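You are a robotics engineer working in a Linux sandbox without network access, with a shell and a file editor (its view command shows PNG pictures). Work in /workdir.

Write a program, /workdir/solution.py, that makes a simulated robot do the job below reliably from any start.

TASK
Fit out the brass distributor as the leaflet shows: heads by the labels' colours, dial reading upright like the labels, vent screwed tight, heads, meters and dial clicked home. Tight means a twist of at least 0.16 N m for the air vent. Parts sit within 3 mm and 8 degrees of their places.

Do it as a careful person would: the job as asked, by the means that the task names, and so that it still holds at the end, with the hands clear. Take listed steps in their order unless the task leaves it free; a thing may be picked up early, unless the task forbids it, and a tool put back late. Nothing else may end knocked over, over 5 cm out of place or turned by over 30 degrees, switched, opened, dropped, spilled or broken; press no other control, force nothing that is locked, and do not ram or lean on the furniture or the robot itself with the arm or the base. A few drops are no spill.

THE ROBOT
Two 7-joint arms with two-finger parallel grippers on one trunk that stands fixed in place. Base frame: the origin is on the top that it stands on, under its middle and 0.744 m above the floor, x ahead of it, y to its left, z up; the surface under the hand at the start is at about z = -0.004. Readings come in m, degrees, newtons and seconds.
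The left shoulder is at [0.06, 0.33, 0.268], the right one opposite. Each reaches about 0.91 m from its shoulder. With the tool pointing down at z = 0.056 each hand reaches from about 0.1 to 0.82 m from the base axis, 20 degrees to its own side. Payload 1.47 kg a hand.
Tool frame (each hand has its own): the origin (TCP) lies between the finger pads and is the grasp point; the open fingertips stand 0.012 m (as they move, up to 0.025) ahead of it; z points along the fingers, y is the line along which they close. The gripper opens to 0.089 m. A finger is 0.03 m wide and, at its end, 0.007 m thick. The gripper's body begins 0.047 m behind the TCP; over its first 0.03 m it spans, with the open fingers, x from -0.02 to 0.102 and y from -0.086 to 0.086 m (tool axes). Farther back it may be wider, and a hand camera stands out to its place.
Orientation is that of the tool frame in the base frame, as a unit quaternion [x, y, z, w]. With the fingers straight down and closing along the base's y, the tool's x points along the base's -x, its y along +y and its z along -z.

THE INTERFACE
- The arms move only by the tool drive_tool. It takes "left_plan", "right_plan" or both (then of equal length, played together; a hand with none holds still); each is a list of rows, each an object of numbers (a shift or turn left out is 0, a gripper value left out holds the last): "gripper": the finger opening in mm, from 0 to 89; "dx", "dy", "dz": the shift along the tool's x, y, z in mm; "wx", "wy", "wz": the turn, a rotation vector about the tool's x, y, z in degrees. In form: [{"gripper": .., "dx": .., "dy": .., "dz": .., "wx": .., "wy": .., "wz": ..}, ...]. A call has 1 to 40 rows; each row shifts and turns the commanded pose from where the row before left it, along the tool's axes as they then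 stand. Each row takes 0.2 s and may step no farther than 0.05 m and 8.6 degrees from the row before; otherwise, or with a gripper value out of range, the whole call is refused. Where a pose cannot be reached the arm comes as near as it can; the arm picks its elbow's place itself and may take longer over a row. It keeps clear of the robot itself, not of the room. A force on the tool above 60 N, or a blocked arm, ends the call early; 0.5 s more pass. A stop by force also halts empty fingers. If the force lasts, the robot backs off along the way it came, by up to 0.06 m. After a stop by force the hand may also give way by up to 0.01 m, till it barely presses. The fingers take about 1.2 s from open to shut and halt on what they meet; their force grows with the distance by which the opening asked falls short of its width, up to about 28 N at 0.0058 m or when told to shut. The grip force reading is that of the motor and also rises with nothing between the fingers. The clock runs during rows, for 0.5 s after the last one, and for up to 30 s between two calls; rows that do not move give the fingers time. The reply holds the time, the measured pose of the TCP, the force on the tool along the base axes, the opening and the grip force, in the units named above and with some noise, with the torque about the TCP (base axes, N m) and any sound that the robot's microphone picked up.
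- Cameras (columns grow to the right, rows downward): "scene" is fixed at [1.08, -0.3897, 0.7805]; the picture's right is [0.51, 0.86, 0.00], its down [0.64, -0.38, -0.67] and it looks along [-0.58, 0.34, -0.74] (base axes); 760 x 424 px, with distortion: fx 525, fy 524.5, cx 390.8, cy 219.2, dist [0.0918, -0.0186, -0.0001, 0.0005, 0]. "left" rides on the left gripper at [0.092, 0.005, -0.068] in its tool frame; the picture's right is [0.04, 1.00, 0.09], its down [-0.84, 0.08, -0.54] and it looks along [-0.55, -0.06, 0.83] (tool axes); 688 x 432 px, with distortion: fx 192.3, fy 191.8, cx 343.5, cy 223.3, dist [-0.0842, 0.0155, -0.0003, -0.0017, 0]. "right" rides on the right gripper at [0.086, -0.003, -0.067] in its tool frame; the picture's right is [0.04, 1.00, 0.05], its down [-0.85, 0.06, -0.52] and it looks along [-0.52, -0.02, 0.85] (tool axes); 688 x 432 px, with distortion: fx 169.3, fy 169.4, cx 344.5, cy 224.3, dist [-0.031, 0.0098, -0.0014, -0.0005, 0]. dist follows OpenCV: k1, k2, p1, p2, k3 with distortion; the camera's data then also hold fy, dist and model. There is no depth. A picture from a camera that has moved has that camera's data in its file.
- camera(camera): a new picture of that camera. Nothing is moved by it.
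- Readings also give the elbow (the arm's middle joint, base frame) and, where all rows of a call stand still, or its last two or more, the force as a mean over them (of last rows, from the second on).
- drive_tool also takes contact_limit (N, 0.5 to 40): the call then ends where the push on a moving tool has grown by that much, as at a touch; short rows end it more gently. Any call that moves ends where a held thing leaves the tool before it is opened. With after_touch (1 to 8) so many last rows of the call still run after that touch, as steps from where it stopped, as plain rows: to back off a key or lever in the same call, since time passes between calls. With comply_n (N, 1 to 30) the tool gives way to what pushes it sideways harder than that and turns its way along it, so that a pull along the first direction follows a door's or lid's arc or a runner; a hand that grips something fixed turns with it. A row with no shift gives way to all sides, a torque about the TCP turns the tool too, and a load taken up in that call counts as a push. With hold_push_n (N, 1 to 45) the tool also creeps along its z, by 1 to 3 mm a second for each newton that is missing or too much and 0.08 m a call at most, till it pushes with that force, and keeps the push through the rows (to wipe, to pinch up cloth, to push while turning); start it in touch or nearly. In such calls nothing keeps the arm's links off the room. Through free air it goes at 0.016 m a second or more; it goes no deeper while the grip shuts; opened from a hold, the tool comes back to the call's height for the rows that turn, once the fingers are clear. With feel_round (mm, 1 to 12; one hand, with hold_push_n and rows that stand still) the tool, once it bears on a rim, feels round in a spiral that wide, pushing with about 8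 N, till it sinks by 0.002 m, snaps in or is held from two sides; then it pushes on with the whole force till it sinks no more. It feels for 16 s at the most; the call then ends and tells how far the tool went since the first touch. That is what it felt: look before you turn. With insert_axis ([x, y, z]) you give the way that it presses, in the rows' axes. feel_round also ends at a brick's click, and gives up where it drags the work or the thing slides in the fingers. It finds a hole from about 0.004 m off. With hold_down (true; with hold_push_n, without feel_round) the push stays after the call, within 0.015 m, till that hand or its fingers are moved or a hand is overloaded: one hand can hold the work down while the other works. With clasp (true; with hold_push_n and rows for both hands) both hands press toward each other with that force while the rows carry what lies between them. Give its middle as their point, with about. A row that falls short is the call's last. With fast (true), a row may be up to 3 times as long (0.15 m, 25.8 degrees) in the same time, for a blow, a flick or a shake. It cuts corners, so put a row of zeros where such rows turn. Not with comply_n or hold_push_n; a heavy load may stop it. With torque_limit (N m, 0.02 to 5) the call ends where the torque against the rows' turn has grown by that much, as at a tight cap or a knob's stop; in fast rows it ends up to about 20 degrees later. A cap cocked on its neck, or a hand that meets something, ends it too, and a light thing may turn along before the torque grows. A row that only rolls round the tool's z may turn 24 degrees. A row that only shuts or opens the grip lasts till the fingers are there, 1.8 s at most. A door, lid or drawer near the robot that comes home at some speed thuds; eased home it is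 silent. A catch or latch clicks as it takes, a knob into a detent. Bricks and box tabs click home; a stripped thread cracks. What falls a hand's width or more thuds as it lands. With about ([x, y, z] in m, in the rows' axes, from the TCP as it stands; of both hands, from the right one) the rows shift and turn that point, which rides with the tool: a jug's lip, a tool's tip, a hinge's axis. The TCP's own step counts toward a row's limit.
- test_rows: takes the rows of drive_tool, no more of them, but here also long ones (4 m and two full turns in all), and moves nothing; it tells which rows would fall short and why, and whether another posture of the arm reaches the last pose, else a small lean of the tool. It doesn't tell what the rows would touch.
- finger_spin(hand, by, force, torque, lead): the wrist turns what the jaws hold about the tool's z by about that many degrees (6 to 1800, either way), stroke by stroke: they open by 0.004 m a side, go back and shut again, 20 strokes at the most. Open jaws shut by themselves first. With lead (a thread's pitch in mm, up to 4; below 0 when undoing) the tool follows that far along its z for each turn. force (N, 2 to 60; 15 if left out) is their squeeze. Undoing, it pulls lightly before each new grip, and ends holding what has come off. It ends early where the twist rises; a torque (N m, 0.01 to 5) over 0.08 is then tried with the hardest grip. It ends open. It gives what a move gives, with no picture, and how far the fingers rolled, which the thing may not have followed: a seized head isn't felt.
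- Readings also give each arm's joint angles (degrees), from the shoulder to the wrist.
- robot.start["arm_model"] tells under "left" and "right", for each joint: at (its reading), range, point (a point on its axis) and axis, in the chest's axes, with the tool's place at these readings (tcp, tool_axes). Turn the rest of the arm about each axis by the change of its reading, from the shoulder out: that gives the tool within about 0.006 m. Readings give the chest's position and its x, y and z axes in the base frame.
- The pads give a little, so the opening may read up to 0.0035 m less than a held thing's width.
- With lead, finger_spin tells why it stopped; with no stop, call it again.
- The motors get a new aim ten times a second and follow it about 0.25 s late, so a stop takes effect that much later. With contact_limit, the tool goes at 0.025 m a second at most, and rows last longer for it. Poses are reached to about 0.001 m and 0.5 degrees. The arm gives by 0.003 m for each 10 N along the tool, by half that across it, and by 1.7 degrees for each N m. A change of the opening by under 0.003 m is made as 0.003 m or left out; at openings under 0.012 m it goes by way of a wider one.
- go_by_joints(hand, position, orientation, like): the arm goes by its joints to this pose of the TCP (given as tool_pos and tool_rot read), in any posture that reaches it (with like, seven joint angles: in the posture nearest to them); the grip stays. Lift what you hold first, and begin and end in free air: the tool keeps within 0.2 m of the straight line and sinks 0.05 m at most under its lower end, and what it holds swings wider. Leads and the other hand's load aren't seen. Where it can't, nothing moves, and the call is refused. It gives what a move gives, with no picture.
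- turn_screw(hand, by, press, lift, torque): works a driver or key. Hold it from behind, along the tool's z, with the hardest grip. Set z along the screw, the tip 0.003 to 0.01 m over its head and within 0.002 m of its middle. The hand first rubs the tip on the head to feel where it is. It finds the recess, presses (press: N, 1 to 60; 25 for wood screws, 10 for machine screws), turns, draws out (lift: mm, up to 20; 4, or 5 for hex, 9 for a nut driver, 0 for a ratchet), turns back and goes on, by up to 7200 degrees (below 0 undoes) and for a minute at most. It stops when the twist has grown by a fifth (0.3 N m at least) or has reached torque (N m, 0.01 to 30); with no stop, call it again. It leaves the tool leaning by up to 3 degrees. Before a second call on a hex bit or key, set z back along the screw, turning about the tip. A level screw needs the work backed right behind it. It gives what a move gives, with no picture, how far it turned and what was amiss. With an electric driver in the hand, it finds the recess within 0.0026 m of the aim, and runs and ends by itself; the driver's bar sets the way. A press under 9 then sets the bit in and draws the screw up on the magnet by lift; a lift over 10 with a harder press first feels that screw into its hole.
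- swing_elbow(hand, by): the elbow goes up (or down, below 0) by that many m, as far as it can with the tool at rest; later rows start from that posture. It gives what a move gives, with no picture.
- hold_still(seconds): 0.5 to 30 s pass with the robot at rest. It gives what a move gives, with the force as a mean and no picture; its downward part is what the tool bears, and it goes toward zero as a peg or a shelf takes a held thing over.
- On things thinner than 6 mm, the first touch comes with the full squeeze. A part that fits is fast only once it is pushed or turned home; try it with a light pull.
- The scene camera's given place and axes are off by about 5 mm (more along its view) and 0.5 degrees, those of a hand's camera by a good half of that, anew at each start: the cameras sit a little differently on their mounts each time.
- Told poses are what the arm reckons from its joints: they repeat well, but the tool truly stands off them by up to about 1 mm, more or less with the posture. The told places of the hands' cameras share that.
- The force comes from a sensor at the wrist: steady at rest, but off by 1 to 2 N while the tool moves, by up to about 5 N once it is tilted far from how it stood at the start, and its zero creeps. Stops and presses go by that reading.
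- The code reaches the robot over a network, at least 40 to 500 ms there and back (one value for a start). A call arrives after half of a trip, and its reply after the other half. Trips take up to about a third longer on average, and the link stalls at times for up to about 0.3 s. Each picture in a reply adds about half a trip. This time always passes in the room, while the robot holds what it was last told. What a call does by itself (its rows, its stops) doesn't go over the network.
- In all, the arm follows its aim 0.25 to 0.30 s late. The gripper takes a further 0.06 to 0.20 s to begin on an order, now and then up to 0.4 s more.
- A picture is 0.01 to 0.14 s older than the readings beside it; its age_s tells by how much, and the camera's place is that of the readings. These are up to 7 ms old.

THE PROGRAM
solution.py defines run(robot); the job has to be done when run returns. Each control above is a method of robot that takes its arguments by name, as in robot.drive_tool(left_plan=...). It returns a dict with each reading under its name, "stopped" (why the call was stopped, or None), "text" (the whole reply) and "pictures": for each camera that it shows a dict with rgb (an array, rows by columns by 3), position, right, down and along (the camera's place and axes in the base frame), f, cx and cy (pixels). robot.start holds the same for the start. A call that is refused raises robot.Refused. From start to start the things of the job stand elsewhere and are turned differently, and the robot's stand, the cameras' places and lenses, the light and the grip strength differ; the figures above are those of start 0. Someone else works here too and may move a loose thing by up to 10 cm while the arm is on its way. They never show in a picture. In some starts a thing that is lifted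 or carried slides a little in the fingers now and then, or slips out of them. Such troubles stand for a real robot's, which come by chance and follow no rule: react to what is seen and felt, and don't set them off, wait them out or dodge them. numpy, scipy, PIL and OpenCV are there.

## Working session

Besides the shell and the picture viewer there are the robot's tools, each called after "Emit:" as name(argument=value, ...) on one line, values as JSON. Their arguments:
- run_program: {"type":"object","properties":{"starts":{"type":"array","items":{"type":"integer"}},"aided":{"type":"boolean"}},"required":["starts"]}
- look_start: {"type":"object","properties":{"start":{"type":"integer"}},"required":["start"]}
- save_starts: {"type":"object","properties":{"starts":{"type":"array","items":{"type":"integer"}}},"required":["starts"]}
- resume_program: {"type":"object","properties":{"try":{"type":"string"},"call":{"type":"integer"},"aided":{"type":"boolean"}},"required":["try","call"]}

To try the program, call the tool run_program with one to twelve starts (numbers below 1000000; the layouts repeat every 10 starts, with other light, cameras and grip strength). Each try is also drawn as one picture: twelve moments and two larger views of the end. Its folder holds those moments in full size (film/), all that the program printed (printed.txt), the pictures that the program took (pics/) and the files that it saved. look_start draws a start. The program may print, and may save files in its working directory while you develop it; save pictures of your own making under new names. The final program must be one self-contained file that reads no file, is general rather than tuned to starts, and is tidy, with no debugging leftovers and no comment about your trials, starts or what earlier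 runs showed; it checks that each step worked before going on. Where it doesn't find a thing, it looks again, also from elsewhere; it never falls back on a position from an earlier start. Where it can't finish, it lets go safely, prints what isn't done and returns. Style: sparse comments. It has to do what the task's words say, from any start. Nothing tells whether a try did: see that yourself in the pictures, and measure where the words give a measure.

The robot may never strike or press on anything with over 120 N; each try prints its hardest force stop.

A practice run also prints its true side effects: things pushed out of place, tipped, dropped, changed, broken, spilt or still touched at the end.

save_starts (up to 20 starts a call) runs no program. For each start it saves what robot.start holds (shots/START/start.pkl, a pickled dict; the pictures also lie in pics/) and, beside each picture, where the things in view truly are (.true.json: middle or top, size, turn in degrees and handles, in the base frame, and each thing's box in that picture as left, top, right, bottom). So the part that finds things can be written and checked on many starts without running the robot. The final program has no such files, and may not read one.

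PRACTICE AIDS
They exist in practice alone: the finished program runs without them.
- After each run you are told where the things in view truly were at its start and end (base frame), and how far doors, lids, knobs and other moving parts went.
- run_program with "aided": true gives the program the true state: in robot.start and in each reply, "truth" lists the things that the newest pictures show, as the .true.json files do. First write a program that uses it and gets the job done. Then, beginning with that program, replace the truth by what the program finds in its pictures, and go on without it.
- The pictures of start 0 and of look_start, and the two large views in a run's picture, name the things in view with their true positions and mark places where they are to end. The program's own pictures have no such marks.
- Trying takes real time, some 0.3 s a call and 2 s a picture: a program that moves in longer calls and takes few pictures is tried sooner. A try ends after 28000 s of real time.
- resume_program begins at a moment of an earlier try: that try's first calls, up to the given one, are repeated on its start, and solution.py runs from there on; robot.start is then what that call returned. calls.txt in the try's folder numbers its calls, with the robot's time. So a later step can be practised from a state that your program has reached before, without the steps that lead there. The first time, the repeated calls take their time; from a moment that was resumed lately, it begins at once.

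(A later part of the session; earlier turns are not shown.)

```bash
cd /workdir && ls -la . src exp runs shots/0 shots/0/pics v | head -150 && cat src/a_basics.py src/b_shapes.py
```

```text
.:
total 56
drwxr-xr-x  9 agent agent  4096 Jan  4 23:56 .
drwxr-xr-x 22 root  root   4096 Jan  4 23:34 ..
drwxr-xr-x  2 agent agent  4096 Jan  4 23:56 exp
-rwxr-xr-x  1 agent agent   352 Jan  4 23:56 log.sh
-rw-r--r--  1 agent agent   477 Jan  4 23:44 mont.py
drwxr-xr-x  2 agent agent  4096 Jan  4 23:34 pics
drwxr-xr-x  7 agent agent  4096 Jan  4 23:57 runs
drwxr-xr-x 21 agent agent  4096 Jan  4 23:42 shots
-rw-r--r--  1 agent agent 10191 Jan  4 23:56 solution.py
drwxr-xr-x  2 agent agent  4096 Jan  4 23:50 src
drwxr-xr-x  3 agent agent  4096 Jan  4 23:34 start0
drwxr-xr-x  2 agent agent  4096 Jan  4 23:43 v

exp:
total 56
drwxr-xr-x 2 agent agent 4096 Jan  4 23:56 .
drwxr-xr-x 9 agent agent 4096 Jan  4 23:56 ..
-rw-r--r-- 1 agent agent 7470 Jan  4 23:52 base.py
-rw-r--r-- 1 agent agent 2194 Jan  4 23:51 cal0.pkl
-rw-r--r-- 1 agent agent 1583 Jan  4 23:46 e1.py
-rw-r--r-- 1 agent agent 2598 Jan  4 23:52 e2.py
-rw-r--r-- 1 agent agent 2721 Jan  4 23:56 e3.py
-rw-r--r-- 1 agent agent 6148 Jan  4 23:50 geo.py
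-rw-r--r-- 1 agent agent 1008 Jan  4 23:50 geo2.py
-rw-r--r-- 1 agent agent 2392 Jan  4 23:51 geo3.py
-rw-r--r-- 1 agent agent  528 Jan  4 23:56 m2.py
-rw-r--r-- 1 agent agent 1758 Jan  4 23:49 meas.py

runs:
total 28
drwxr-xr-x 7 agent agent 4096 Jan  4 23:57 .
drwxr-xr-x 9 agent agent 4096 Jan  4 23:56 ..
drwxr-xr-x 4 agent agent 4096 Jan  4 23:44 002_start0
drwxr-xr-x 4 agent agent 4096 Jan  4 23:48 003_start0
drwxr-xr-x 4 agent agent 4096 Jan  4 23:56 004_start0
drwxr-xr-x 4 agent agent 4096 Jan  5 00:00 005_start4
drwxr-xr-x 4 agent agent 4096 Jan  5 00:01 005_start6

shots/0:
total 2704
drwxr-xr-x  3 agent agent    4096 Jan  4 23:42 .
drwxr-xr-x 21 agent agent    4096 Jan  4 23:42 ..
drwxr-xr-x  2 agent agent    4096 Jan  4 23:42 pics
-rw-r--r--  1 agent agent 2755003 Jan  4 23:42 start.pkl

shots/0/pics:
total 1332
drwxr-xr-x 2 agent agent   4096 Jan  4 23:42 .
drwxr-xr-x 3 agent agent   4096 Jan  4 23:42 ..
-rw-r--r-- 1 agent agent    279 Jan  1  1970 000_left.json
-rw-r--r-- 1 agent agent 386319 Jan  1  1970 000_left.png
-rw-r--r-- 1 agent agent   2490 Jan  1  1970 000_left.true.json
-rw-r--r-- 1 agent agent    280 Jan  1  1970 000_right.json
-rw-r--r-- 1 agent agent 411405 Jan  1  1970 000_right.png
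-rw-r--r-- 1 agent agent   2492 Jan  1  1970 000_right.true.json
-rw-r--r-- 1 agent agent    272 Jan  1  1970 000_scene.json
-rw-r--r-- 1 agent agent 524354 Jan  1  1970 000_scene.png
-rw-r--r-- 1 agent agent   2491 Jan  1  1970 000_scene.true.json

src:
total 20
drwxr-xr-x 2 agent agent 4096 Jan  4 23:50 .
drwxr-xr-x 9 agent agent 4096 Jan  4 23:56 ..
-rw-r--r-- 1 agent agent 1264 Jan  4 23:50 a_basics.py
-rw-r--r-- 1 agent agent 5532 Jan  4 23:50 b_shapes.py

v:
total 7084
drwxr-xr-x 2 agent agent    4096 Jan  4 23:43 .
drwxr-xr-x 9 agent agent    4096 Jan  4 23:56 ..
-rw-r--r-- 1 agent agent 1525124 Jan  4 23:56 a.png
-rw-r--r-- 1 agent agent 1563217 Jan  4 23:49 b.png
-rw-r--r-- 1 agent agent 4150604 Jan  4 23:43 c.png
"""Fits out the brass distributor: vent, flow meters, valve inserts, valve heads, dial."""
import copy
import itertools

import cv2
import numpy as np
from scipy.spatial.transform import Rotation

MM = 0.001
EX, EY, UP = np.eye(3)
HANDS = ("left", "right")
COLOURS = ("red", "green", "blue")


def norm(v):
    return np.sqrt(np.sum(np.square(v), axis=-1))


def unit(v):
    v = np.asarray(v, float)
    return v / (norm(v)[..., None] + 1e-12)


def rotation(vector):
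    return Rotation.from_rotvec(vector).as_matrix()


def rotvec(matrix):
    return Rotation.from_matrix(matrix).as_rotvec()


def turn(axis, degrees):
    return rotation(unit(axis) * np.radians(degrees))


def angle_between(a, b):
    return np.degrees(np.arctan2(norm(np.cross(a, b)), np.dot(a, b)))


def swing(a, b):
    """The smallest rotation that takes direction a to direction b."""
    axis = np.cross(a, b)
    if norm(axis) < 1e-8:
        axis = np.cross(a, EX if abs(a[0]) < 0.9 else EY)
    return turn(axis, angle_between(a, b))


def heading(v):
    return np.degrees(np.arctan2(v[1], v[0]))


def wrap(degrees):
    return (degrees + 180) % 360 - 180


def grid(xs, ys, zs=(0.0,)):
    return np.stack(np.meshgrid(xs, ys, zs, indexing="ij"), -1).reshape(-1, 3).astype(float)
# ---------------------------------------------------------------- shapes (in mm)

class Box:
    def __init__(self, x, y, z, spacing=8):
        low, high = np.array([x, y, z], float).T
        self.middle, self.half = (low + high) / 2, (high - low) / 2
        points, tangents = [], []
        for k in range(3):
            count = int(2 * self.half[k] / spacing)
            spans = [(high[j],) if self.half[j] < 2 else (low[j], high[j]) for j in range(3)]
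            spans[k] = np.linspace(low[k], high[k], count + 2)[1:-1]
            points.append(grid(*spans))
            tangents.append(np.tile(np.eye(3)[k], (len(points[-1]), 1)))
        self.points, self.tangents = np.vstack(points), np.vstack(tangents)

    def distance(self, x):
        d = np.abs(x - self.middle) - self.half
        return norm(np.maximum(d, 0)) + np.minimum(d.max(-1), 0)

    def edges(self, eye):
        return self.points, self.tangents, np.ones(len(self.points), bool)


class Lathe:
    """A turned shape. Profile rows: height, radius, whether a line shows there, paint up to the next row."""

    def __init__(self, profile, at=(0, 0), spacing=2.5):
        self.z, self.r, self.lined = np.array([row[:3] for row in profile], float).T
        self.paints = [row[3] for row in profile[:-1]]
        self.offset = np.array([*at, 0.0])
        self.length, self.radius = self.z.max(), self.r.max()
        dz, dr = np.diff(self.z), np.diff(self.r)
        size = np.hypot(dz, dr)
        self.nr, self.nz = dz / size, -dr / size
        rings = [(i, a) for i in range(1, len(self.z) - 1)
                 for a in np.linspace(0, 2 * np.pi, max(8, round(6.3 * self.r[i] / spacing)), endpoint=False)]
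        self.ring = np.array([i for i, _ in rings])
        self.ring_out = np.array([(np.cos(a), np.sin(a), 0) for _, a in rings])
        sides = [(i, t) for i in range(len(dz)) if dz[i] > 2
                 for t in np.linspace(0, 1, 2 * max(1, round(size[i] / spacing)) + 1)[1::2]]
        self.side = np.array([i for i, _ in sides])
        along = np.array([t for _, t in sides])
        self.side_z = self.z[self.side] + along * dz[self.side]
        self.side_r = self.r[self.side] + along * dr[self.side]
        self.drums = [(self.z[i], self.z[i + 1], (self.r[i] + self.r[i + 1]) / 2) for i in np.flatnonzero(dz > 0)]

    def distance(self, x):
        x = x - self.offset
        r, z = np.hypot(x[..., 0], x[..., 1]), x[..., 2]
        best = np.inf
        for low, high, radius in self.drums:
            a, b = r - radius, np.maximum(low - z, z - high)
            inside = np.maximum(a, np.maximum(self.z[0] - z, z - self.length))
            best = np.minimum(best, np.where((a < 0) & (b <= 0), inside, np.hypot(np.maximum(a, 0), np.maximum(b, 0))))
        return best

    def edges(self, eye):
        eye = eye - self.offset
        i, out = self.ring, self.ring_out
        ring = out * self.r[i, None] + UP * self.z[i, None]
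        ray = eye - ring
        outward = np.sum(ray * out, 1)
        below, above = (self.nr[k] * outward + self.nz[k] * ray[:, 2] > 0 for k in (i - 1, i))
        points, tangents = [ring], [out[:, [1, 0, 2]] * (-1, 1, 0)]
        shown = [(below != above) | (below & (self.lined[i] > 0))]
        nr, nz = self.nr[self.side], self.nz[self.side]
        cosine = (self.side_r - nz / nr * (eye[2] - self.side_z)) / (np.hypot(*eye[:2]) + 1e-9)
        for sign in (-1, 1):
            a = np.arctan2(eye[1], eye[0]) + sign * np.arccos(np.clip(cosine, -1, 1))
            out = np.stack([np.cos(a), np.sin(a), 0 * a], 1)
            points.append(out * self.side_r[:, None] + UP * self.side_z[:, None])
            tangents.append(UP * nr[:, None] - out * nz[:, None])
            shown.append(np.abs(cosine) < 0.9)
        return np.vstack(points) + self.offset, np.vstack(tangents), np.concatenate(shown)


class Union:
    def __init__(self, *members):
        self.members = members

    def distance(self, x):
        return np.min([m.distance(x) for m in self.members], axis=0)

    def edges(self, eye):
        return [np.concatenate(column) for column in zip(*(m.edges(eye) for m in self.members))]


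def tube(at, low, high, outer, inner):
    bore = [(high, inner, 1, None)] if inner else []
    return Lathe([(low, 0, 0, None), (low, outer, 1, None), (high, outer, 1, None), *bore, (high, 0, 0)], at, 3.5)


class Body:
    """A shape at a place: position and axes in the base frame, and its size against the nominal one."""

    def __init__(self, shape, p, R, size=1.0):
        self.shape, self.p, self.R, self.size = shape, np.array(p, float), R, size

    def local(self, points):
        return (points - self.p) @ self.R / (self.size * MM)

    def world(self, points):
        return np.asarray(points, float) * (self.size * MM) @ self.R.T + self.p

    def distance(self, points):
        return self.shape.distance(self.local(points)) * self.size * MM

    def hides(self, points, eye):
        steps = np.array([1.5, 3, 5, 8, 12, 17, 23, 30, 40, 52, 66, 85, 110]) * MM
        probes = points[:, None] + unit(eye - points)[:, None] * steps[:, None]
        return self.distance(probes).min(1) < -0.3 * MM

    def outline(self, eye, others=()):
        points, tangents, shown = self.shape.edges(self.local(eye))
        points, tangents = self.world(points[shown]), tangents[shown] @ self.R.T
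        for body in (self, *others):
            keep = ~body.hides(points, eye)
            points, tangents = points[keep], tangents[keep]
        return points, tangents
```

```bash
cd /workdir && cat exp/base.py && cat exp/geo.py
```

```text
import numpy as np, pickle, json, time
from scipy.spatial.transform import Rotation as Rot
UP=np.array([0,0,1.0])
def unit(v):
    v=np.asarray(v,float); return v/(np.linalg.norm(v,axis=-1,keepdims=True)+1e-12)
def turn(axis,deg): return Rot.from_rotvec(unit(axis)*np.radians(deg)).as_matrix()
class Kin:
    def __init__(s,m,chest):
        s.at=np.radians(m['at']); s.lo,s.hi=np.radians(m['range']).T
        s.pt=np.array(m['point'])+chest; s.ax=unit(m['axis']); s.tcp=np.array(m['tcp'])+chest
        s.R=np.array(m['tool_axes']).T
        s.K=np.array([np.cross(np.eye(3),a) for a in s.ax]); s.K2=s.K@s.K
    def fk(s,q):
        q=np.atleast_2d(q); n=len(q); d=q-s.at
        R=np.tile(np.eye(3),(n,1,1)); p=np.tile(s.pt[0],(n,1)); P=[];A=[]
        nxt=np.vstack([s.pt[1:],s.tcp])-s.pt
        for j in range(7):
            P.append(p);A.append(R@s.ax[j])
            R=R@(np.eye(3)+np.sin(d[:,j])[:,None,None]*s.K[j]+(1-np.cos(d[:,j]))[:,None,None]*s.K2[j])
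            p=p+R@nxt[j]
        return p,R@s.R,np.stack(P,1),np.stack(A,1)
    def ik(s,p,R,q,it=40):
        q=q.copy()
        for i in range(it):
            t,M,P,A=s.fk(q)
            e=np.hstack([p-t,0.3*Rot.from_matrix(R@M.transpose(0,2,1)).as_rotvec()])
            J=np.concatenate([np.cross(A,t[:,None]-P),0.3*A],2).transpose(0,2,1)
            dq=(J.transpose(0,2,1)@np.linalg.solve(J@J.transpose(0,2,1)+4e-4*np.eye(6),e[...,None]))[...,0]
            dq*=np.minimum(1,0.5/(np.abs(dq).max(1,keepdims=True)+1e-9))
            q=np.clip(q+dq,s.lo+0.15,s.hi-0.15)
        return q,np.linalg.norm(e,axis=1),P
class Bot:
    def __init__(s,robot):
        s.robot=robot; s.r=robot.start; s.pics=[]
        am=robot.start.get('arm_model') or AM
        s.kin={h:Kin(am[h],np.array(s.r['chest position'])) for h in ('left','right')}
        s.rng=np.random.default_rng(0); s.truth=robot.start.get('truth')
    def call(s,name,**k):
        t=time.time()
        try: r=getattr(s.robot,name)(**k)
        except s.robot.Refused as e:
            print(name,'REFUSED',e); return None
        if 'time_s' in r: s.r=r
        if r.get('truth'): s.truth=r['truth']
        h=k.get('hand') or ('left' if 'left_plan' in k else 'right')
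        ex={a:b for a,b in r.items() if not a.startswith(('left_','right_','chest','text','truth','pictures','time_s','left joints','right joints')) and b is not None}
        if name!='camera':
            print(name,{a:b for a,b in k.items() if a not in('left_plan','right_plan','position','orientation','like','hand')},r.get('time_s'),h,r.get(h+'_tool_pos'),'F',r.get(h+'_ft_force'),'T',r.get(h+'_torque'),'gap',r.get(h+'_finger_gap'),r.get(h+'_grasp_force'),'q',np.round(r.get(h+'_joint angles',0)).astype(int),ex,'rt %.1f'%(time.time()-t))
        return r
    def pose(s,h): return np.array(s.r[h+'_tool_pos']), Rot.from_quat(s.r[h+'_tool_rot']).as_matrix()
    def q(s,h): return np.radians(s.r[h+'_joint angles'])
    def move(s,h,p=None,R=None,g=None,step=0.03,still=0,**k):
        p0,R0=s.pose(h); p=p0 if p is None else np.array(p); R=R0 if R is None else R
        rv=Rot.from_matrix(R0.T@R).as_rotvec()
        n=int(max(np.linalg.norm(p-p0)/step,np.degrees(np.linalg.norm(rv))/8))+1
        rows=[];Rc=R0
        for i in range(n):
            d=Rc.T@(p-p0)/n*1000; w=np.degrees(rv)/n
            rows.append(dict(dx=d[0],dy=d[1],dz=d[2],wx=w[0],wy=w[1],wz=w[2]))
            if g is not None: rows[-1]['gripper']=g
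            Rc=Rc@Rot.from_rotvec(rv/n).as_matrix()
        return s.call('drive_tool',**{h+'_plan':rows+[{'dx':0}]*still},**k)
    def grip(s,h,g): return s.call('drive_tool',**{h+'_plan':[{'gripper':g},{'dx':0}]})
    def solve(s,h,p,R):
        K=s.kin[h]; q0=s.q(h)
        seeds=np.radians([0,20,0,90,0,70,0])+s.rng.normal(size=(60,7))*np.radians([30,15,30,15,50,30,100])
        seeds[0]=q0
        q,e,P=K.ik(np.array(p),R,np.clip(seeds,K.lo,K.hi))
        c=(e>1e-3)*100+e*1000-10*P[:,3,2]+0.1*np.abs(q-q0).sum(1)+0.3*np.abs(q[:,2])+0.2*np.abs(q[:,4])
        i=c.argmin()
        return q[i] if e[i]<1e-3 else None
    def go(s,h,p,R):
        q=s.solve(h,p,R)
        if q is None: print('NO IK',p); return None
        print('  want',np.round(p,4),np.round(np.degrees(q)))
        return s.call('go_by_joints',hand=h,position=[float(x) for x in p],orientation=Rot.from_matrix(R).as_quat().tolist(),like=np.degrees(q).tolist())
    def cam(s,h):
        r=s.call('camera',camera=h); p=dict(r['pictures'][h]); p['name']=h; p['truth']=r.get('truth')
        p['read']={a:b for a,b in s.r.items() if a.startswith(('left_','right_'))}
        s.pics.append(p); return p
    def save(s): pickle.dump(s.pics,open('pics.pkl','wb'))
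    def things(s,n): return [t for t in s.truth if n in t['name']]
def down(yaw,pitch=0):
    """yaw: azimuth of the tool's x (camera side); pitch>0 lifts the camera side."""
    return turn(UP,yaw+180)@Rot.from_quat([0,1,0,0]).as_matrix()@turn([0,1,0],pitch)
def view(b,h,t,yaw,pitch,dist,off=-8):
    R=down(yaw,pitch); d=R@turn([0,1,0],-32-off)@np.array([0,0,1.])
    p=np.array(t)-d*dist-R@np.array([0.089,0,-0.068])
    return p,R
AM={'left': {'at': [27.85, 5.49, 10.22, 94.38, -0.96, 80.31, -141.82], 'range': [[-175.0, 175.0], [-116.0, 118.0], [-175.0, 175.0], [-3.0, 181.0], [-175.0, 175.0], [-95.0, 178.0], [-175.0, 175.0]], 'point': [[0.06, 0.33, 0.0], [0.06, 0.33, 0.0], [0.0848, 0.3169, 0.2917], [0.1259, 0.2846, 0.2867], [0.4024, 0.0689, 0.3049], [0.4024, 0.0689, 0.3049], [0.4619, 0.0219, 0.2078]], 'axis': [[0.0, 0.0, -1.0], [0.4672, 0.8842, 0.0], [-0.0846, 0.0447, -0.9954], [0.6159, 0.7876, -0.017], [-0.7745, 0.6093, 0.1699], [0.6182, 0.786, -0.0005], [0.0016, -0.0006, 1.0]], 'slides': [False, False, False, False, False, False, False], 'tcp': [0.4617, 0.022, 0.058], 'tool_axes': [[-1.0, 0.0002, 0.0016], [0.0002, 1.0, 0.0006], [-0.0016, 0.0006, -1.0]]}, 'right': {'at': [61.21, -43.04, -35.81, 130.65, -23.58, 86.78, -145.29], 'range': [[-175.0, 175.0], [-116.0, 118.0], [-175.0, 175.0], [-3.0, 181.0], [-175.0, 175.0], [-95.0, 178.0], [-175.0, 175.0]], 'point': [[0.06, -0.33, 0.0], [0.06, -0.33, 0.0], [-0.0363, -0.5053, 0.2142], [0.0056, -0.4928, 0.2432], [0.3073, -0.3207, 0.2949], [0.3073, -0.3207, 0.2949], [0.3697, -0.2773, 0.1979]], 'axis': [[0.0, 0.0, 1.0], [-0.8764, 0.4816, 0.0], [-0.3287, -0.5982, 0.7309], [-0.5049, 0.7653, 0.3993], [0.8197, 0.5701, -0.0562], [-0.571, 0.821, 0.0], [0.0, -0.0001, -1.0]], 'slides': [False, False, False, False, False, False, False], 'tcp':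 [0.3697, -0.2773, 0.0481], 'tool_axes': [[-1.0, -0.0019, 0.0], [-0.0019, 1.0, -0.0001], [0.0, -0.0001, -1.0]]}}
DP=np.array([0.4958,-0.0674,0.0046]); DR=turn(UP,-81.05)
def sock(x,y,z): return DP+DR@np.array([x,y,z])/1000
XS=[-93.7,-32.6,28.5,93.8]
def show(b,n,h=None):
    if h: b.cam(h)
    for t in b.things(n): print('   TRUE',t['name'],t['centre'],t['yaw'],t['tilt'],t['foot_top_z'])
def axis(az,tilt): return turn(UP,az)@turn([0,1,0],tilt)@UP
def pick(b,h,tip,R,g,gc=0):
    p=np.array(tip)-R[:,2]*0.025
    b.grip(h,g)
    if b.go(h,p+UP*0.13,R) is None: return None
    b.move(h,p+UP*0.015,R); b.move(h,p,R,step=0.005,contact_limit=8,still=2); b.grip(h,gc); p,R=b.pose(h)
    b.move(h,p+UP*0.14,R)
    return p,R
def press(b,h,top,yaw,F):
    b.grip(h,0); R=down(yaw)
    b.go(h,top+UP*0.07,R); b.move(h,top+UP*0.03,R,still=2)
    b.move(h,top+UP*0.0,R,step=0.002,contact_limit=3)
    for f in F: b.call('drive_tool',**{h+'_plan':[{'dx':0}]*5},hold_push_n=f)
    b.move(h,top+UP*0.07,R)
import pickle,sys
for f in ('a_basics','b_shapes'): exec(open(f'/workdir/src/{f}.py').read())
class V:
    def __init__(s,p):
        s.pic=p; s.name=p['name']; s.p0=np.array(p['position']); s.A0=Rotation.from_matrix(np.array([p['right'],p['down'],p['along']]).T).as_matrix()
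        s.set(np.zeros(6),np.zeros(3))
        L=cv2.GaussianBlur(p['rgb'].astype('f4'),(0,0),0.5)
        s.img=np.dstack([L.mean(2),(L[...,0]-L[...,1])*1.2,((L[...,0]+L[...,1])/2-L[...,2])*1.2])
        m=np.ones(L.shape[:2],'u1'); cv2.fillPoly(m,[np.array([(40,432),(245,245),(290,255),(290,345),(410,345),(410,255),(455,255),(640,432)])],0); s.mask=m
    def set(s,c,d): s.eye=s.p0+s.A0@c[:3]+d; s.A=s.A0@rotation(c[3:])
    def project(s,X):
        p=s.pic; c=(X-s.eye)@s.A; z=np.maximum(c[...,2],1e-3)
        x,y=c[...,0]/z,c[...,1]/z; r=np.minimum(x*x+y*y,8); k1,k2,p1,p2,k3=p['dist']; g=1+r*(k1+r*(k2+r*k3))
        return np.stack([(x*g+2*p1*x*y+p2*(r+2*x*x))*p['f']+p['cx'],(y*g+p1*(r+2*y*y)+2*p2*x*y)*p['fy']+p['cy']],-1)
def solve(build,par,sig,views,cams,sched,fitcam=True,vs=0.0005,offs=None,verbose=True):
    names=list(par); x=np.array([par[k] for k in names],float); x0=x.copy(); n=len(x)
    S=np.array([sig.get(k,sig['*']) for k in names]); cn=list(cams)
    offs=np.zeros((len(views),3)) if offs is None else offs
    N=n+6*len(cn)+3*len(views)
    for w0 in sched:
        B=build(dict(zip(names,x))); Bs=[build(dict(zip(names,x+1e-3*e))) for e in np.eye(n)]
        H=np.zeros((N,N)); g=np.zeros(N); res=[]
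        for vi,v in enumerate(views):
            v.set(cams[v.name],offs[vi]); v.draw=[]
            for bi,b in enumerate(B):
                P,T,sh=b.shape.edges(b.local(v.eye)); X=b.world(P); T=T@b.R.T
                uv=v.project(X); h,wd=v.mask.shape
                sh=sh&(uv[:,0]>8)&(uv[:,0]<wd-8)&(uv[:,1]>8)&(uv[:,1]<h-8)&(((X-v.eye)@v.A[:,2])>0.5*norm(X-v.eye))&(norm(X-v.eye)<0.4)
                idx=np.flatnonzero(sh); idx=idx[v.mask[uv[idx,1].astype(int),uv[idx,0].astype(int)]>0]
                if len(idx)<5: continue
                for o in B+OCC: idx=idx[~o.hides(X[idx],v.eye)] if len(idx) else idx
                if len(idx)<5: continue
                X,T,uv=X[idx],T[idx],uv[idx]
                t=unit(v.project(X+T*1e-4)-uv); nn=t[:,::-1]*(1,-1)
                w=max(w0*0.8,w0*v.pic['f']*0.001/np.percentile((X-v.eye)@v.A[:,2],30)); d=np.arange(-3*w-2,3*w+2.01,0.5)
                pr=cv2.remap(v.img,(uv[:,None]+nn[:,None]*d[:,None]).astype('f4'),None,cv2.INTER_CUBIC)
                G=norm(pr[:,2:]-pr[:,:-2]); d=d[2:-2]; a,m,c=G[:,:-2],G[:,1:-1],G[:,2:]
                pos=d+0.25*(a-c)/np.minimum(a-2*m+c,-1e-6)
                sc=((m>a)&(m>=c))*m*m/(m*m+(0.05*(pr[:,2:-2,0]+25))**2)*np.exp(-np.clip(pos,-50,50)**2/(2*(1.5*w)**2))
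                k=sc.argmax(1); r=pos[np.arange(len(k)),k]; wt=sc.max(1); r=np.where(wt>0,r,0); wt=wt/(1+(r/w)**2)/max(w,0.7)**2
                J=np.zeros((len(r),N))
                for j in range(n):
                    bb=Bs[j][bi]; X2=bb.world(bb.shape.edges(bb.local(v.eye))[0])
                    if len(X2)!=len(P): continue
                    J[:,j]=np.sum((v.project(X2[idx])-uv)*nn,1)/1e-3
                D=np.stack([np.sum((v.project(X+1e-5*e)-uv)*nn,1)/1e-5 for e in np.eye(3)],1)
                if fitcam:
                    o=n+6*cn.index(v.name); J[:,o:o+3]=-D@v.A; J[:,o+3:o+6]=-np.cross(X-v.eye,D)@v.A
                    o=n+6*len(cn)+3*vi; J[:,o:o+3]=-D
                H+=J.T@(J*wt[:,None]); g+=J.T@(wt*r); res.append((r,sc.max(1))); v.draw.append((uv,r,sc.max(1)))
        pri=np.concatenate([1/S**2,np.tile([1/0.003**2]*3+[1/0.006**2]*3,len(cn)),np.full(3*len(views),1/vs**2)])
        cur=np.concatenate([x-x0,*[cams[c] for c in cn],offs.ravel()])
        C=np.linalg.inv(H+np.diag(pri)); dx=C@(g-pri*cur)
        x+=dx[:n]
        if fitcam:
            for i,c in enumerate(cn): cams[c]=cams[c]+dx[n+6*i:n+6*i+6]
            offs+=dx[n+6*len(cn):].reshape(-1,3)
        r,wt=map(np.concatenate,zip(*res))
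    print(w,len(r),'rms',np.sqrt((wt*r*r).sum()/wt.sum()),wt.mean())
    print({k:(round(float(a),2),round(float(b),2)) for k,a,b in zip(names,x,np.sqrt(np.diag(C)))})
    return dict(zip(names,x)),offs
OCC=[]
def draw(v,k=3):
    im=cv2.resize(v.pic['rgb'][...,::-1],None,fx=k,fy=k,interpolation=cv2.INTER_CUBIC)
    for uv,r,w in v.draw:
        for a,b in zip(uv,w): cv2.circle(im,tuple(np.round((a+0.5)*k-0.5).astype(int).tolist()),1,(0,255,0) if b>0.3 else (0,0,255),-1)
    return im
def dist(g):
    xs=[g['x0']+g['dx']*i for i in range(3)]
    D=Union(Box((g['p0'],g['p0']+g['pl']),(-g['pw'],g['pw']),(g['pz']-1,g['pz'])),
      *[Box((g['b0'],g['b1']),(y-g['bw'],y+g['bw']),(g['bz0'],g['bz'])) for y in (g['yf'],g['yb'])],
      *[tube((x,g['yf']),g['bz'],g['vz'],g['vo'],g['vi']) for x in xs],*[tube((x,g['yb']),g['bz'],g['mz'],g['mo'],g['mi']) for x in xs],
      tube((g['xd'],g['yf']),g['bz'],g['dz'],g['do'],g['di']),tube((g['xs'],g['yb']),g['bz'],g['sz'],g['so'],0),
      *[Box((x-g['lw'],x+g['lw']),(g['l0'],g['l1']),(g['pz'],g['pz']),4) for x in xs])
    Bd=Union(Box((-g['BL'],g['BL']),(-g['BW'],g['BW']),(-g['BT'],0),12),
      *[tube((g['r0']+g['rd']*i,g['ry']),0,g['rz'],g['ro'],g['ri']) for i in range(3)],
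      *[tube((g['q0']+g['rd']*i,g['qy']),0,g['qz'],g['qo'],g['qi']) for i in range(3)],tube((g['hx'],g['hy']),0,g['hz'],g['ho'],g['hi']))
    return [Body(D,np.array([g['X'],g['Y'],g['Z']])*MM,turn(UP,g['yaw'])),Body(Bd,np.array([g['BX'],g['BY'],g['Z']])*MM,turn(UP,g['Byaw']))]
if __name__=='__main__':
    P=pickle.load(open('/workdir/runs/003_start0/pics.pkl','rb'))
    views=[V(p) for p in P[:-1]]
    def back(v,u,z):
        p=v.pic; K=np.array([[p['f'],0,p['cx']],[0,p['fy'],p['cy']],[0,0,1]]); n=cv2.undistortPoints(np.array([[u]],float),K,p['dist'])[0,0]; d=v.A@[*n,1]; return v.eye+d*(z-v.eye[2])/d[2]
    for u,z in (((718,181),.016),((788,177),.016),((868,169),.016),((711,301),.017),((775,296),.017),((840,291),.017),((235,336),.025)):
        print(np.round((back(views[4],np.array(u)/1.4,z)-[0.51,-0.076,0])@turn(UP,98)*1000))
    for i in (12,):
        for u in ((1452-963,1372-1208),):pass
```

```bash
cd /workdir && cat log.sh mont.py; grep -n -i "snap\|dial" runs/005_start6/printed.txt | cut -c1-420 | head -30; cat shots/0/pics/000_scene.true.json; python3 -c "
import pickle
d=pickle.load(open('shots/0/start.pkl','rb'))
print(d.keys()); print(d['text']); print({k:v for k,v in d['pictures']['left'].items() if k!='rgb'})"
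```

```text
#!/bin/bash
grep -v "^  want" $1/printed.txt | sed -E "s/, 'stopped in row[^}]*\}/}/; s/; the commanded pose[^\"]*(got\"|one')//; s/'stops so far': [0-9]+,? ?//; s/the force on the tool changed by as much as was asked/TOUCH/; s/ q \[[^]]*\]//; s/ \{\}//g; s/drive_tool/dt/; s/ rt [0-9.]+//; s/np.float64//g; s/ (left|right) \[/ [/" | cut -c1-${2:-300}
import sys,cv2,numpy as np
out=sys.argv[1]; cols=int(sys.argv[2]); sc=float(sys.argv[3])
im=[cv2.imread(f) for f in sys.argv[4:]]
h,w=im[0].shape[:2]
im=[cv2.resize(i,(int(w*sc),int(h*sc)),interpolation=cv2.INTER_CUBIC if sc>1 else cv2.INTER_AREA) for i in im]
for i,f in zip(im,sys.argv[4:]): cv2.putText(i,f.split('/')[-1],(3,14),0,0.5,(0,255,255),1)
while len(im)%cols: im.append(im[0]*0)
cv2.imwrite(out,np.vstack([np.hstack(im[i:i+cols]) for i in range(0,len(im),cols)]))
19:drive_tool {'contact_limit': 3} 23.3 right [0.4705, -0.0149, 0.1004] F [-0.4, -0.3, -0.8] T [-0.1, -0.24, 0.0] gap 0.014 28.0 q [ 34  18   4 116  -2  46 -51] {'stopped': "stopped in row 15 (right hand): the force on the tool changed by as much as was asked; the commanded pose now lies on the row's line, as far along as the tool got", 'heard': 'snap', 'stopped in row 15 (right hand)': "the force on the tool changed
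115:drive_tool {'hold_push_n': 10, 'comply_n': 2} 147.8 left [0.4433, 0.0602, 0.1152] F [-1.0, -0.4, 8.0] T [-0.02, 0.01, 0.03] gap 0.0 21.8 q [ 34   9   2 126   0  45  35] {'heard': 'snap'} rt 2.2
131:SOCK dial [0.36987359 0.055968   0.06404835]
135:   TRUE temperature dial [0.369, 0.056, 0.104] -167.0 0 [0.088, 0.12]
138:drive_tool {'hold_push_n': 6, 'feel_round': 3} 178.2 left [0.3689, 0.0552, 0.0842] F [0.4, -1.3, -2.7] T [-0.03, -0.22, -0.04] gap 0.0392 27.1 q [ 37   3   5 140  -1  37  23] {'stopped': 'stopped in row 3 (left hand): it sank and bears again, or is held from two sides; the commanded pose is now the measured one', 'the left tool went since the first touch': [-0.0003, -0.0001, -0.0008], 'heard': 'snap', 'stopped in
140:   TRUE temperature dial [0.369, 0.055, 0.059] -167.0 1 [0.043, 0.076]
143:   TRUE temperature dial [0.369, 0.055, 0.059] -167.0 1 [0.043, 0.076]
158:   TRUE temperature dial [0.361, 0.062, 0.059] -168.0 1 [0.043, 0.076]
{"time_s": 0.0, "things": [{"name": "brass distributor", "centre": [0.496, -0.067, 0.036], "size": [0.273, 0.153, 0.064], "yaw": -81.0, "tilt": 0, "foot_top_z": [0.005, 0.068], "box": [297, 175, 457, 295]}, {"name": "valve insert", "centre": [0.643, -0.298, 0.022], "size": [0.02, 0.02, 0.036], "yaw": -136.0, "tilt": 0, "foot_top_z": [0.005, 0.04], "box": [291, 333, 305, 352]}, {"name": "valve insert", "centre": [0.666, -0.381, 0.022], "size": [0.02, 0.02, 0.036], "yaw": 61.0, "tilt": 0, "foot_top_z": [0.005, 0.04], "box": [244, 371, 261, 391]}, {"name": "valve insert", "centre": [0.559, -0.318, 0.022], "size": [0.02, 0.02, 0.036], "yaw": 129.0, "tilt": 0, "foot_top_z": [0.005, 0.04], "box": [259, 300, 273, 319]}, {"name": "red valve head", "centre": [0.6, 0.101, 0.022], "size": [0.036, 0.036, 0.046], "yaw": -46.0, "tilt":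 92, "foot_top_z": [-0.001, 0.045], "box": [468, 215, 497, 239]}, {"name": "flow meter", "centre": [0.517, -0.269, 0.014], "size": [0.021, 0.021, 0.057], "yaw": -24.0, "tilt": 96, "foot_top_z": [-0.001, 0.029], "box": [269, 270, 301, 294]}, {"name": "green valve head", "centre": [0.487, 0.174, 0.022], "size": [0.036, 0.036, 0.046], "yaw": -158.0, "tilt": 90, "foot_top_z": [-0.003, 0.047], "box": [464, 166, 490, 192]}, {"name": "flow meter", "centre": [0.449, -0.355, 0.014], "size": [0.021, 0.021, 0.057], "yaw": -173.0, "tilt": 98, "foot_top_z": [0.0, 0.028], "box": [213, 264, 235, 287]}, {"name": "blue valve head", "centre": [0.601, 0.219, 0.019], "size": [0.036, 0.036, 0.046], "yaw": 9.0, "tilt": 108, "foot_top_z": [-0.006, 0.043], "box": [517, 191, 545, 219]}, {"name": "flow meter", "centre": [0.463, -0.404, 0.014], "size": [0.021, 0.021, 0.057], "yaw": 44.0, "tilt": 96, "foot_top_z": [-0.001, 0.029], "box": [192, 277, 205, 310]}, {"name": "air vent", "centre": [0.393, 0.103, 0.019], "size": [0.03, 0.03, 0.051], "yaw": 30.0, "tilt": 90, "foot_top_z": [0.002, 0.037], "box": [414, 155, 433, 176]}, {"name": "temperature dial", "centre": [0.381, 0.248, 0.02], "size": [0.039, 0.039, 0.032], "yaw": -167.0, "tilt": 0, "foot_top_z": [0.005, 0.036], "box": [466, 128, 484, 146]}, {"name": "distributor parts board", "centre": [0.51, -0.076, 0.011], "size": [0.731, 0.24, 0.029], "yaw": 98.0, "tilt": 0, "foot_top_z": [-0.004, 0.025], "box": [165, 132, 555, 413]}, {"name": "distributor leaflet", "centre": [0.214, -0.027, 0.129], "size": [0.42, 0.193, 0.265], "yaw": 106.0, "tilt": 0, "foot_top_z": [-0.004, 0.261], "box": [205, -3, 424, 218]}]}dict_keys(['stopped', 'text', 'time_s', 'left_tool_pos', 'left_tool_rot', 'left_ft_force', 'left_torque', 'left_finger_gap', 'left_grasp_force',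 'left_joint angles', 'left_elbow', 'right_tool_pos', 'right_tool_rot', 'right_ft_force', 'right_torque', 'right_finger_gap', 'right_grasp_force', 'right_joint angles', 'right_elbow', 'chest position', 'chest axes', 'pictures', 'arm_model'])
time_s: 0.0
left_tool_pos: [0.4618, 0.022, 0.3261]
left_tool_rot: [0.0, 1.0, 0.0, -0.001]
left_ft_force: [0.0, 0.0, 0.0]
left_torque: [0.0, 0.0, 0.0]
left_finger_gap: 0.0889
left_grasp_force: 0.1
left_joint angles: [27.9, 5.5, 10.2, 94.4, -1.0, 80.3, -141.8]
left_elbow: [0.1259, 0.2849, 0.555]
right_tool_pos: [0.3698, -0.2773, 0.316]
right_tool_rot: [-0.001, 1.0, 0.0, 0.0]
right_ft_force: [0.0, 0.0, 0.0]
right_torque: [0.0, 0.0, 0.0]
right_finger_gap: 0.0889
right_grasp_force: 0.1
right_joint angles: [61.2, -43.0, -35.8, 130.7, -23.6, 86.8, -145.3]
right_elbow: [0.0058, -0.4932, 0.5111]
chest position: [0.0001, 0.0, 0.2679]
chest axes: [[1.0, 0.0003, 0.0], [-0.0003, 1.0, 0.0], [0.0, 0.0, 1.0]]
{'position': array([0.3688, 0.0269, 0.3947]), 'right': array([-0.0379,  0.9951, -0.0914]), 'down': array([0.8375, 0.0815, 0.5403]), 'along': array([ 0.5451, -0.056 , -0.8364]), 'f': 192.3, 'cx': 343.5, 'cy': 223.3, 'fy': 191.8, 'dist': array([-0.0842,  0.0155, -0.0003, -0.0017,  0.    ]), 'model': 'radial', 'age_s': 0.016}
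```

View /workdir/start0/pics/000_scene.png

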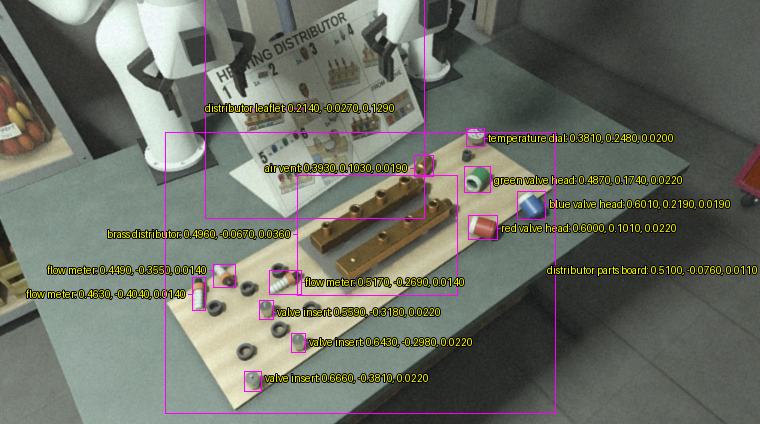

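```bash
cd /workdir && python3 mont.py v/a.png 3 0.85 $(for i in 0 1 2 3 4 5 6 7 8 9 10 12; do echo shots/$i/pics/000_scene.png; done) && python3 mont.py v/b.png 3 0.95 $(for i in 0 1 2 3 4 5 6 7 8 9 10 12; do echo shots/$i/pics/000_right.png; done)
```

```text
(no output)
```

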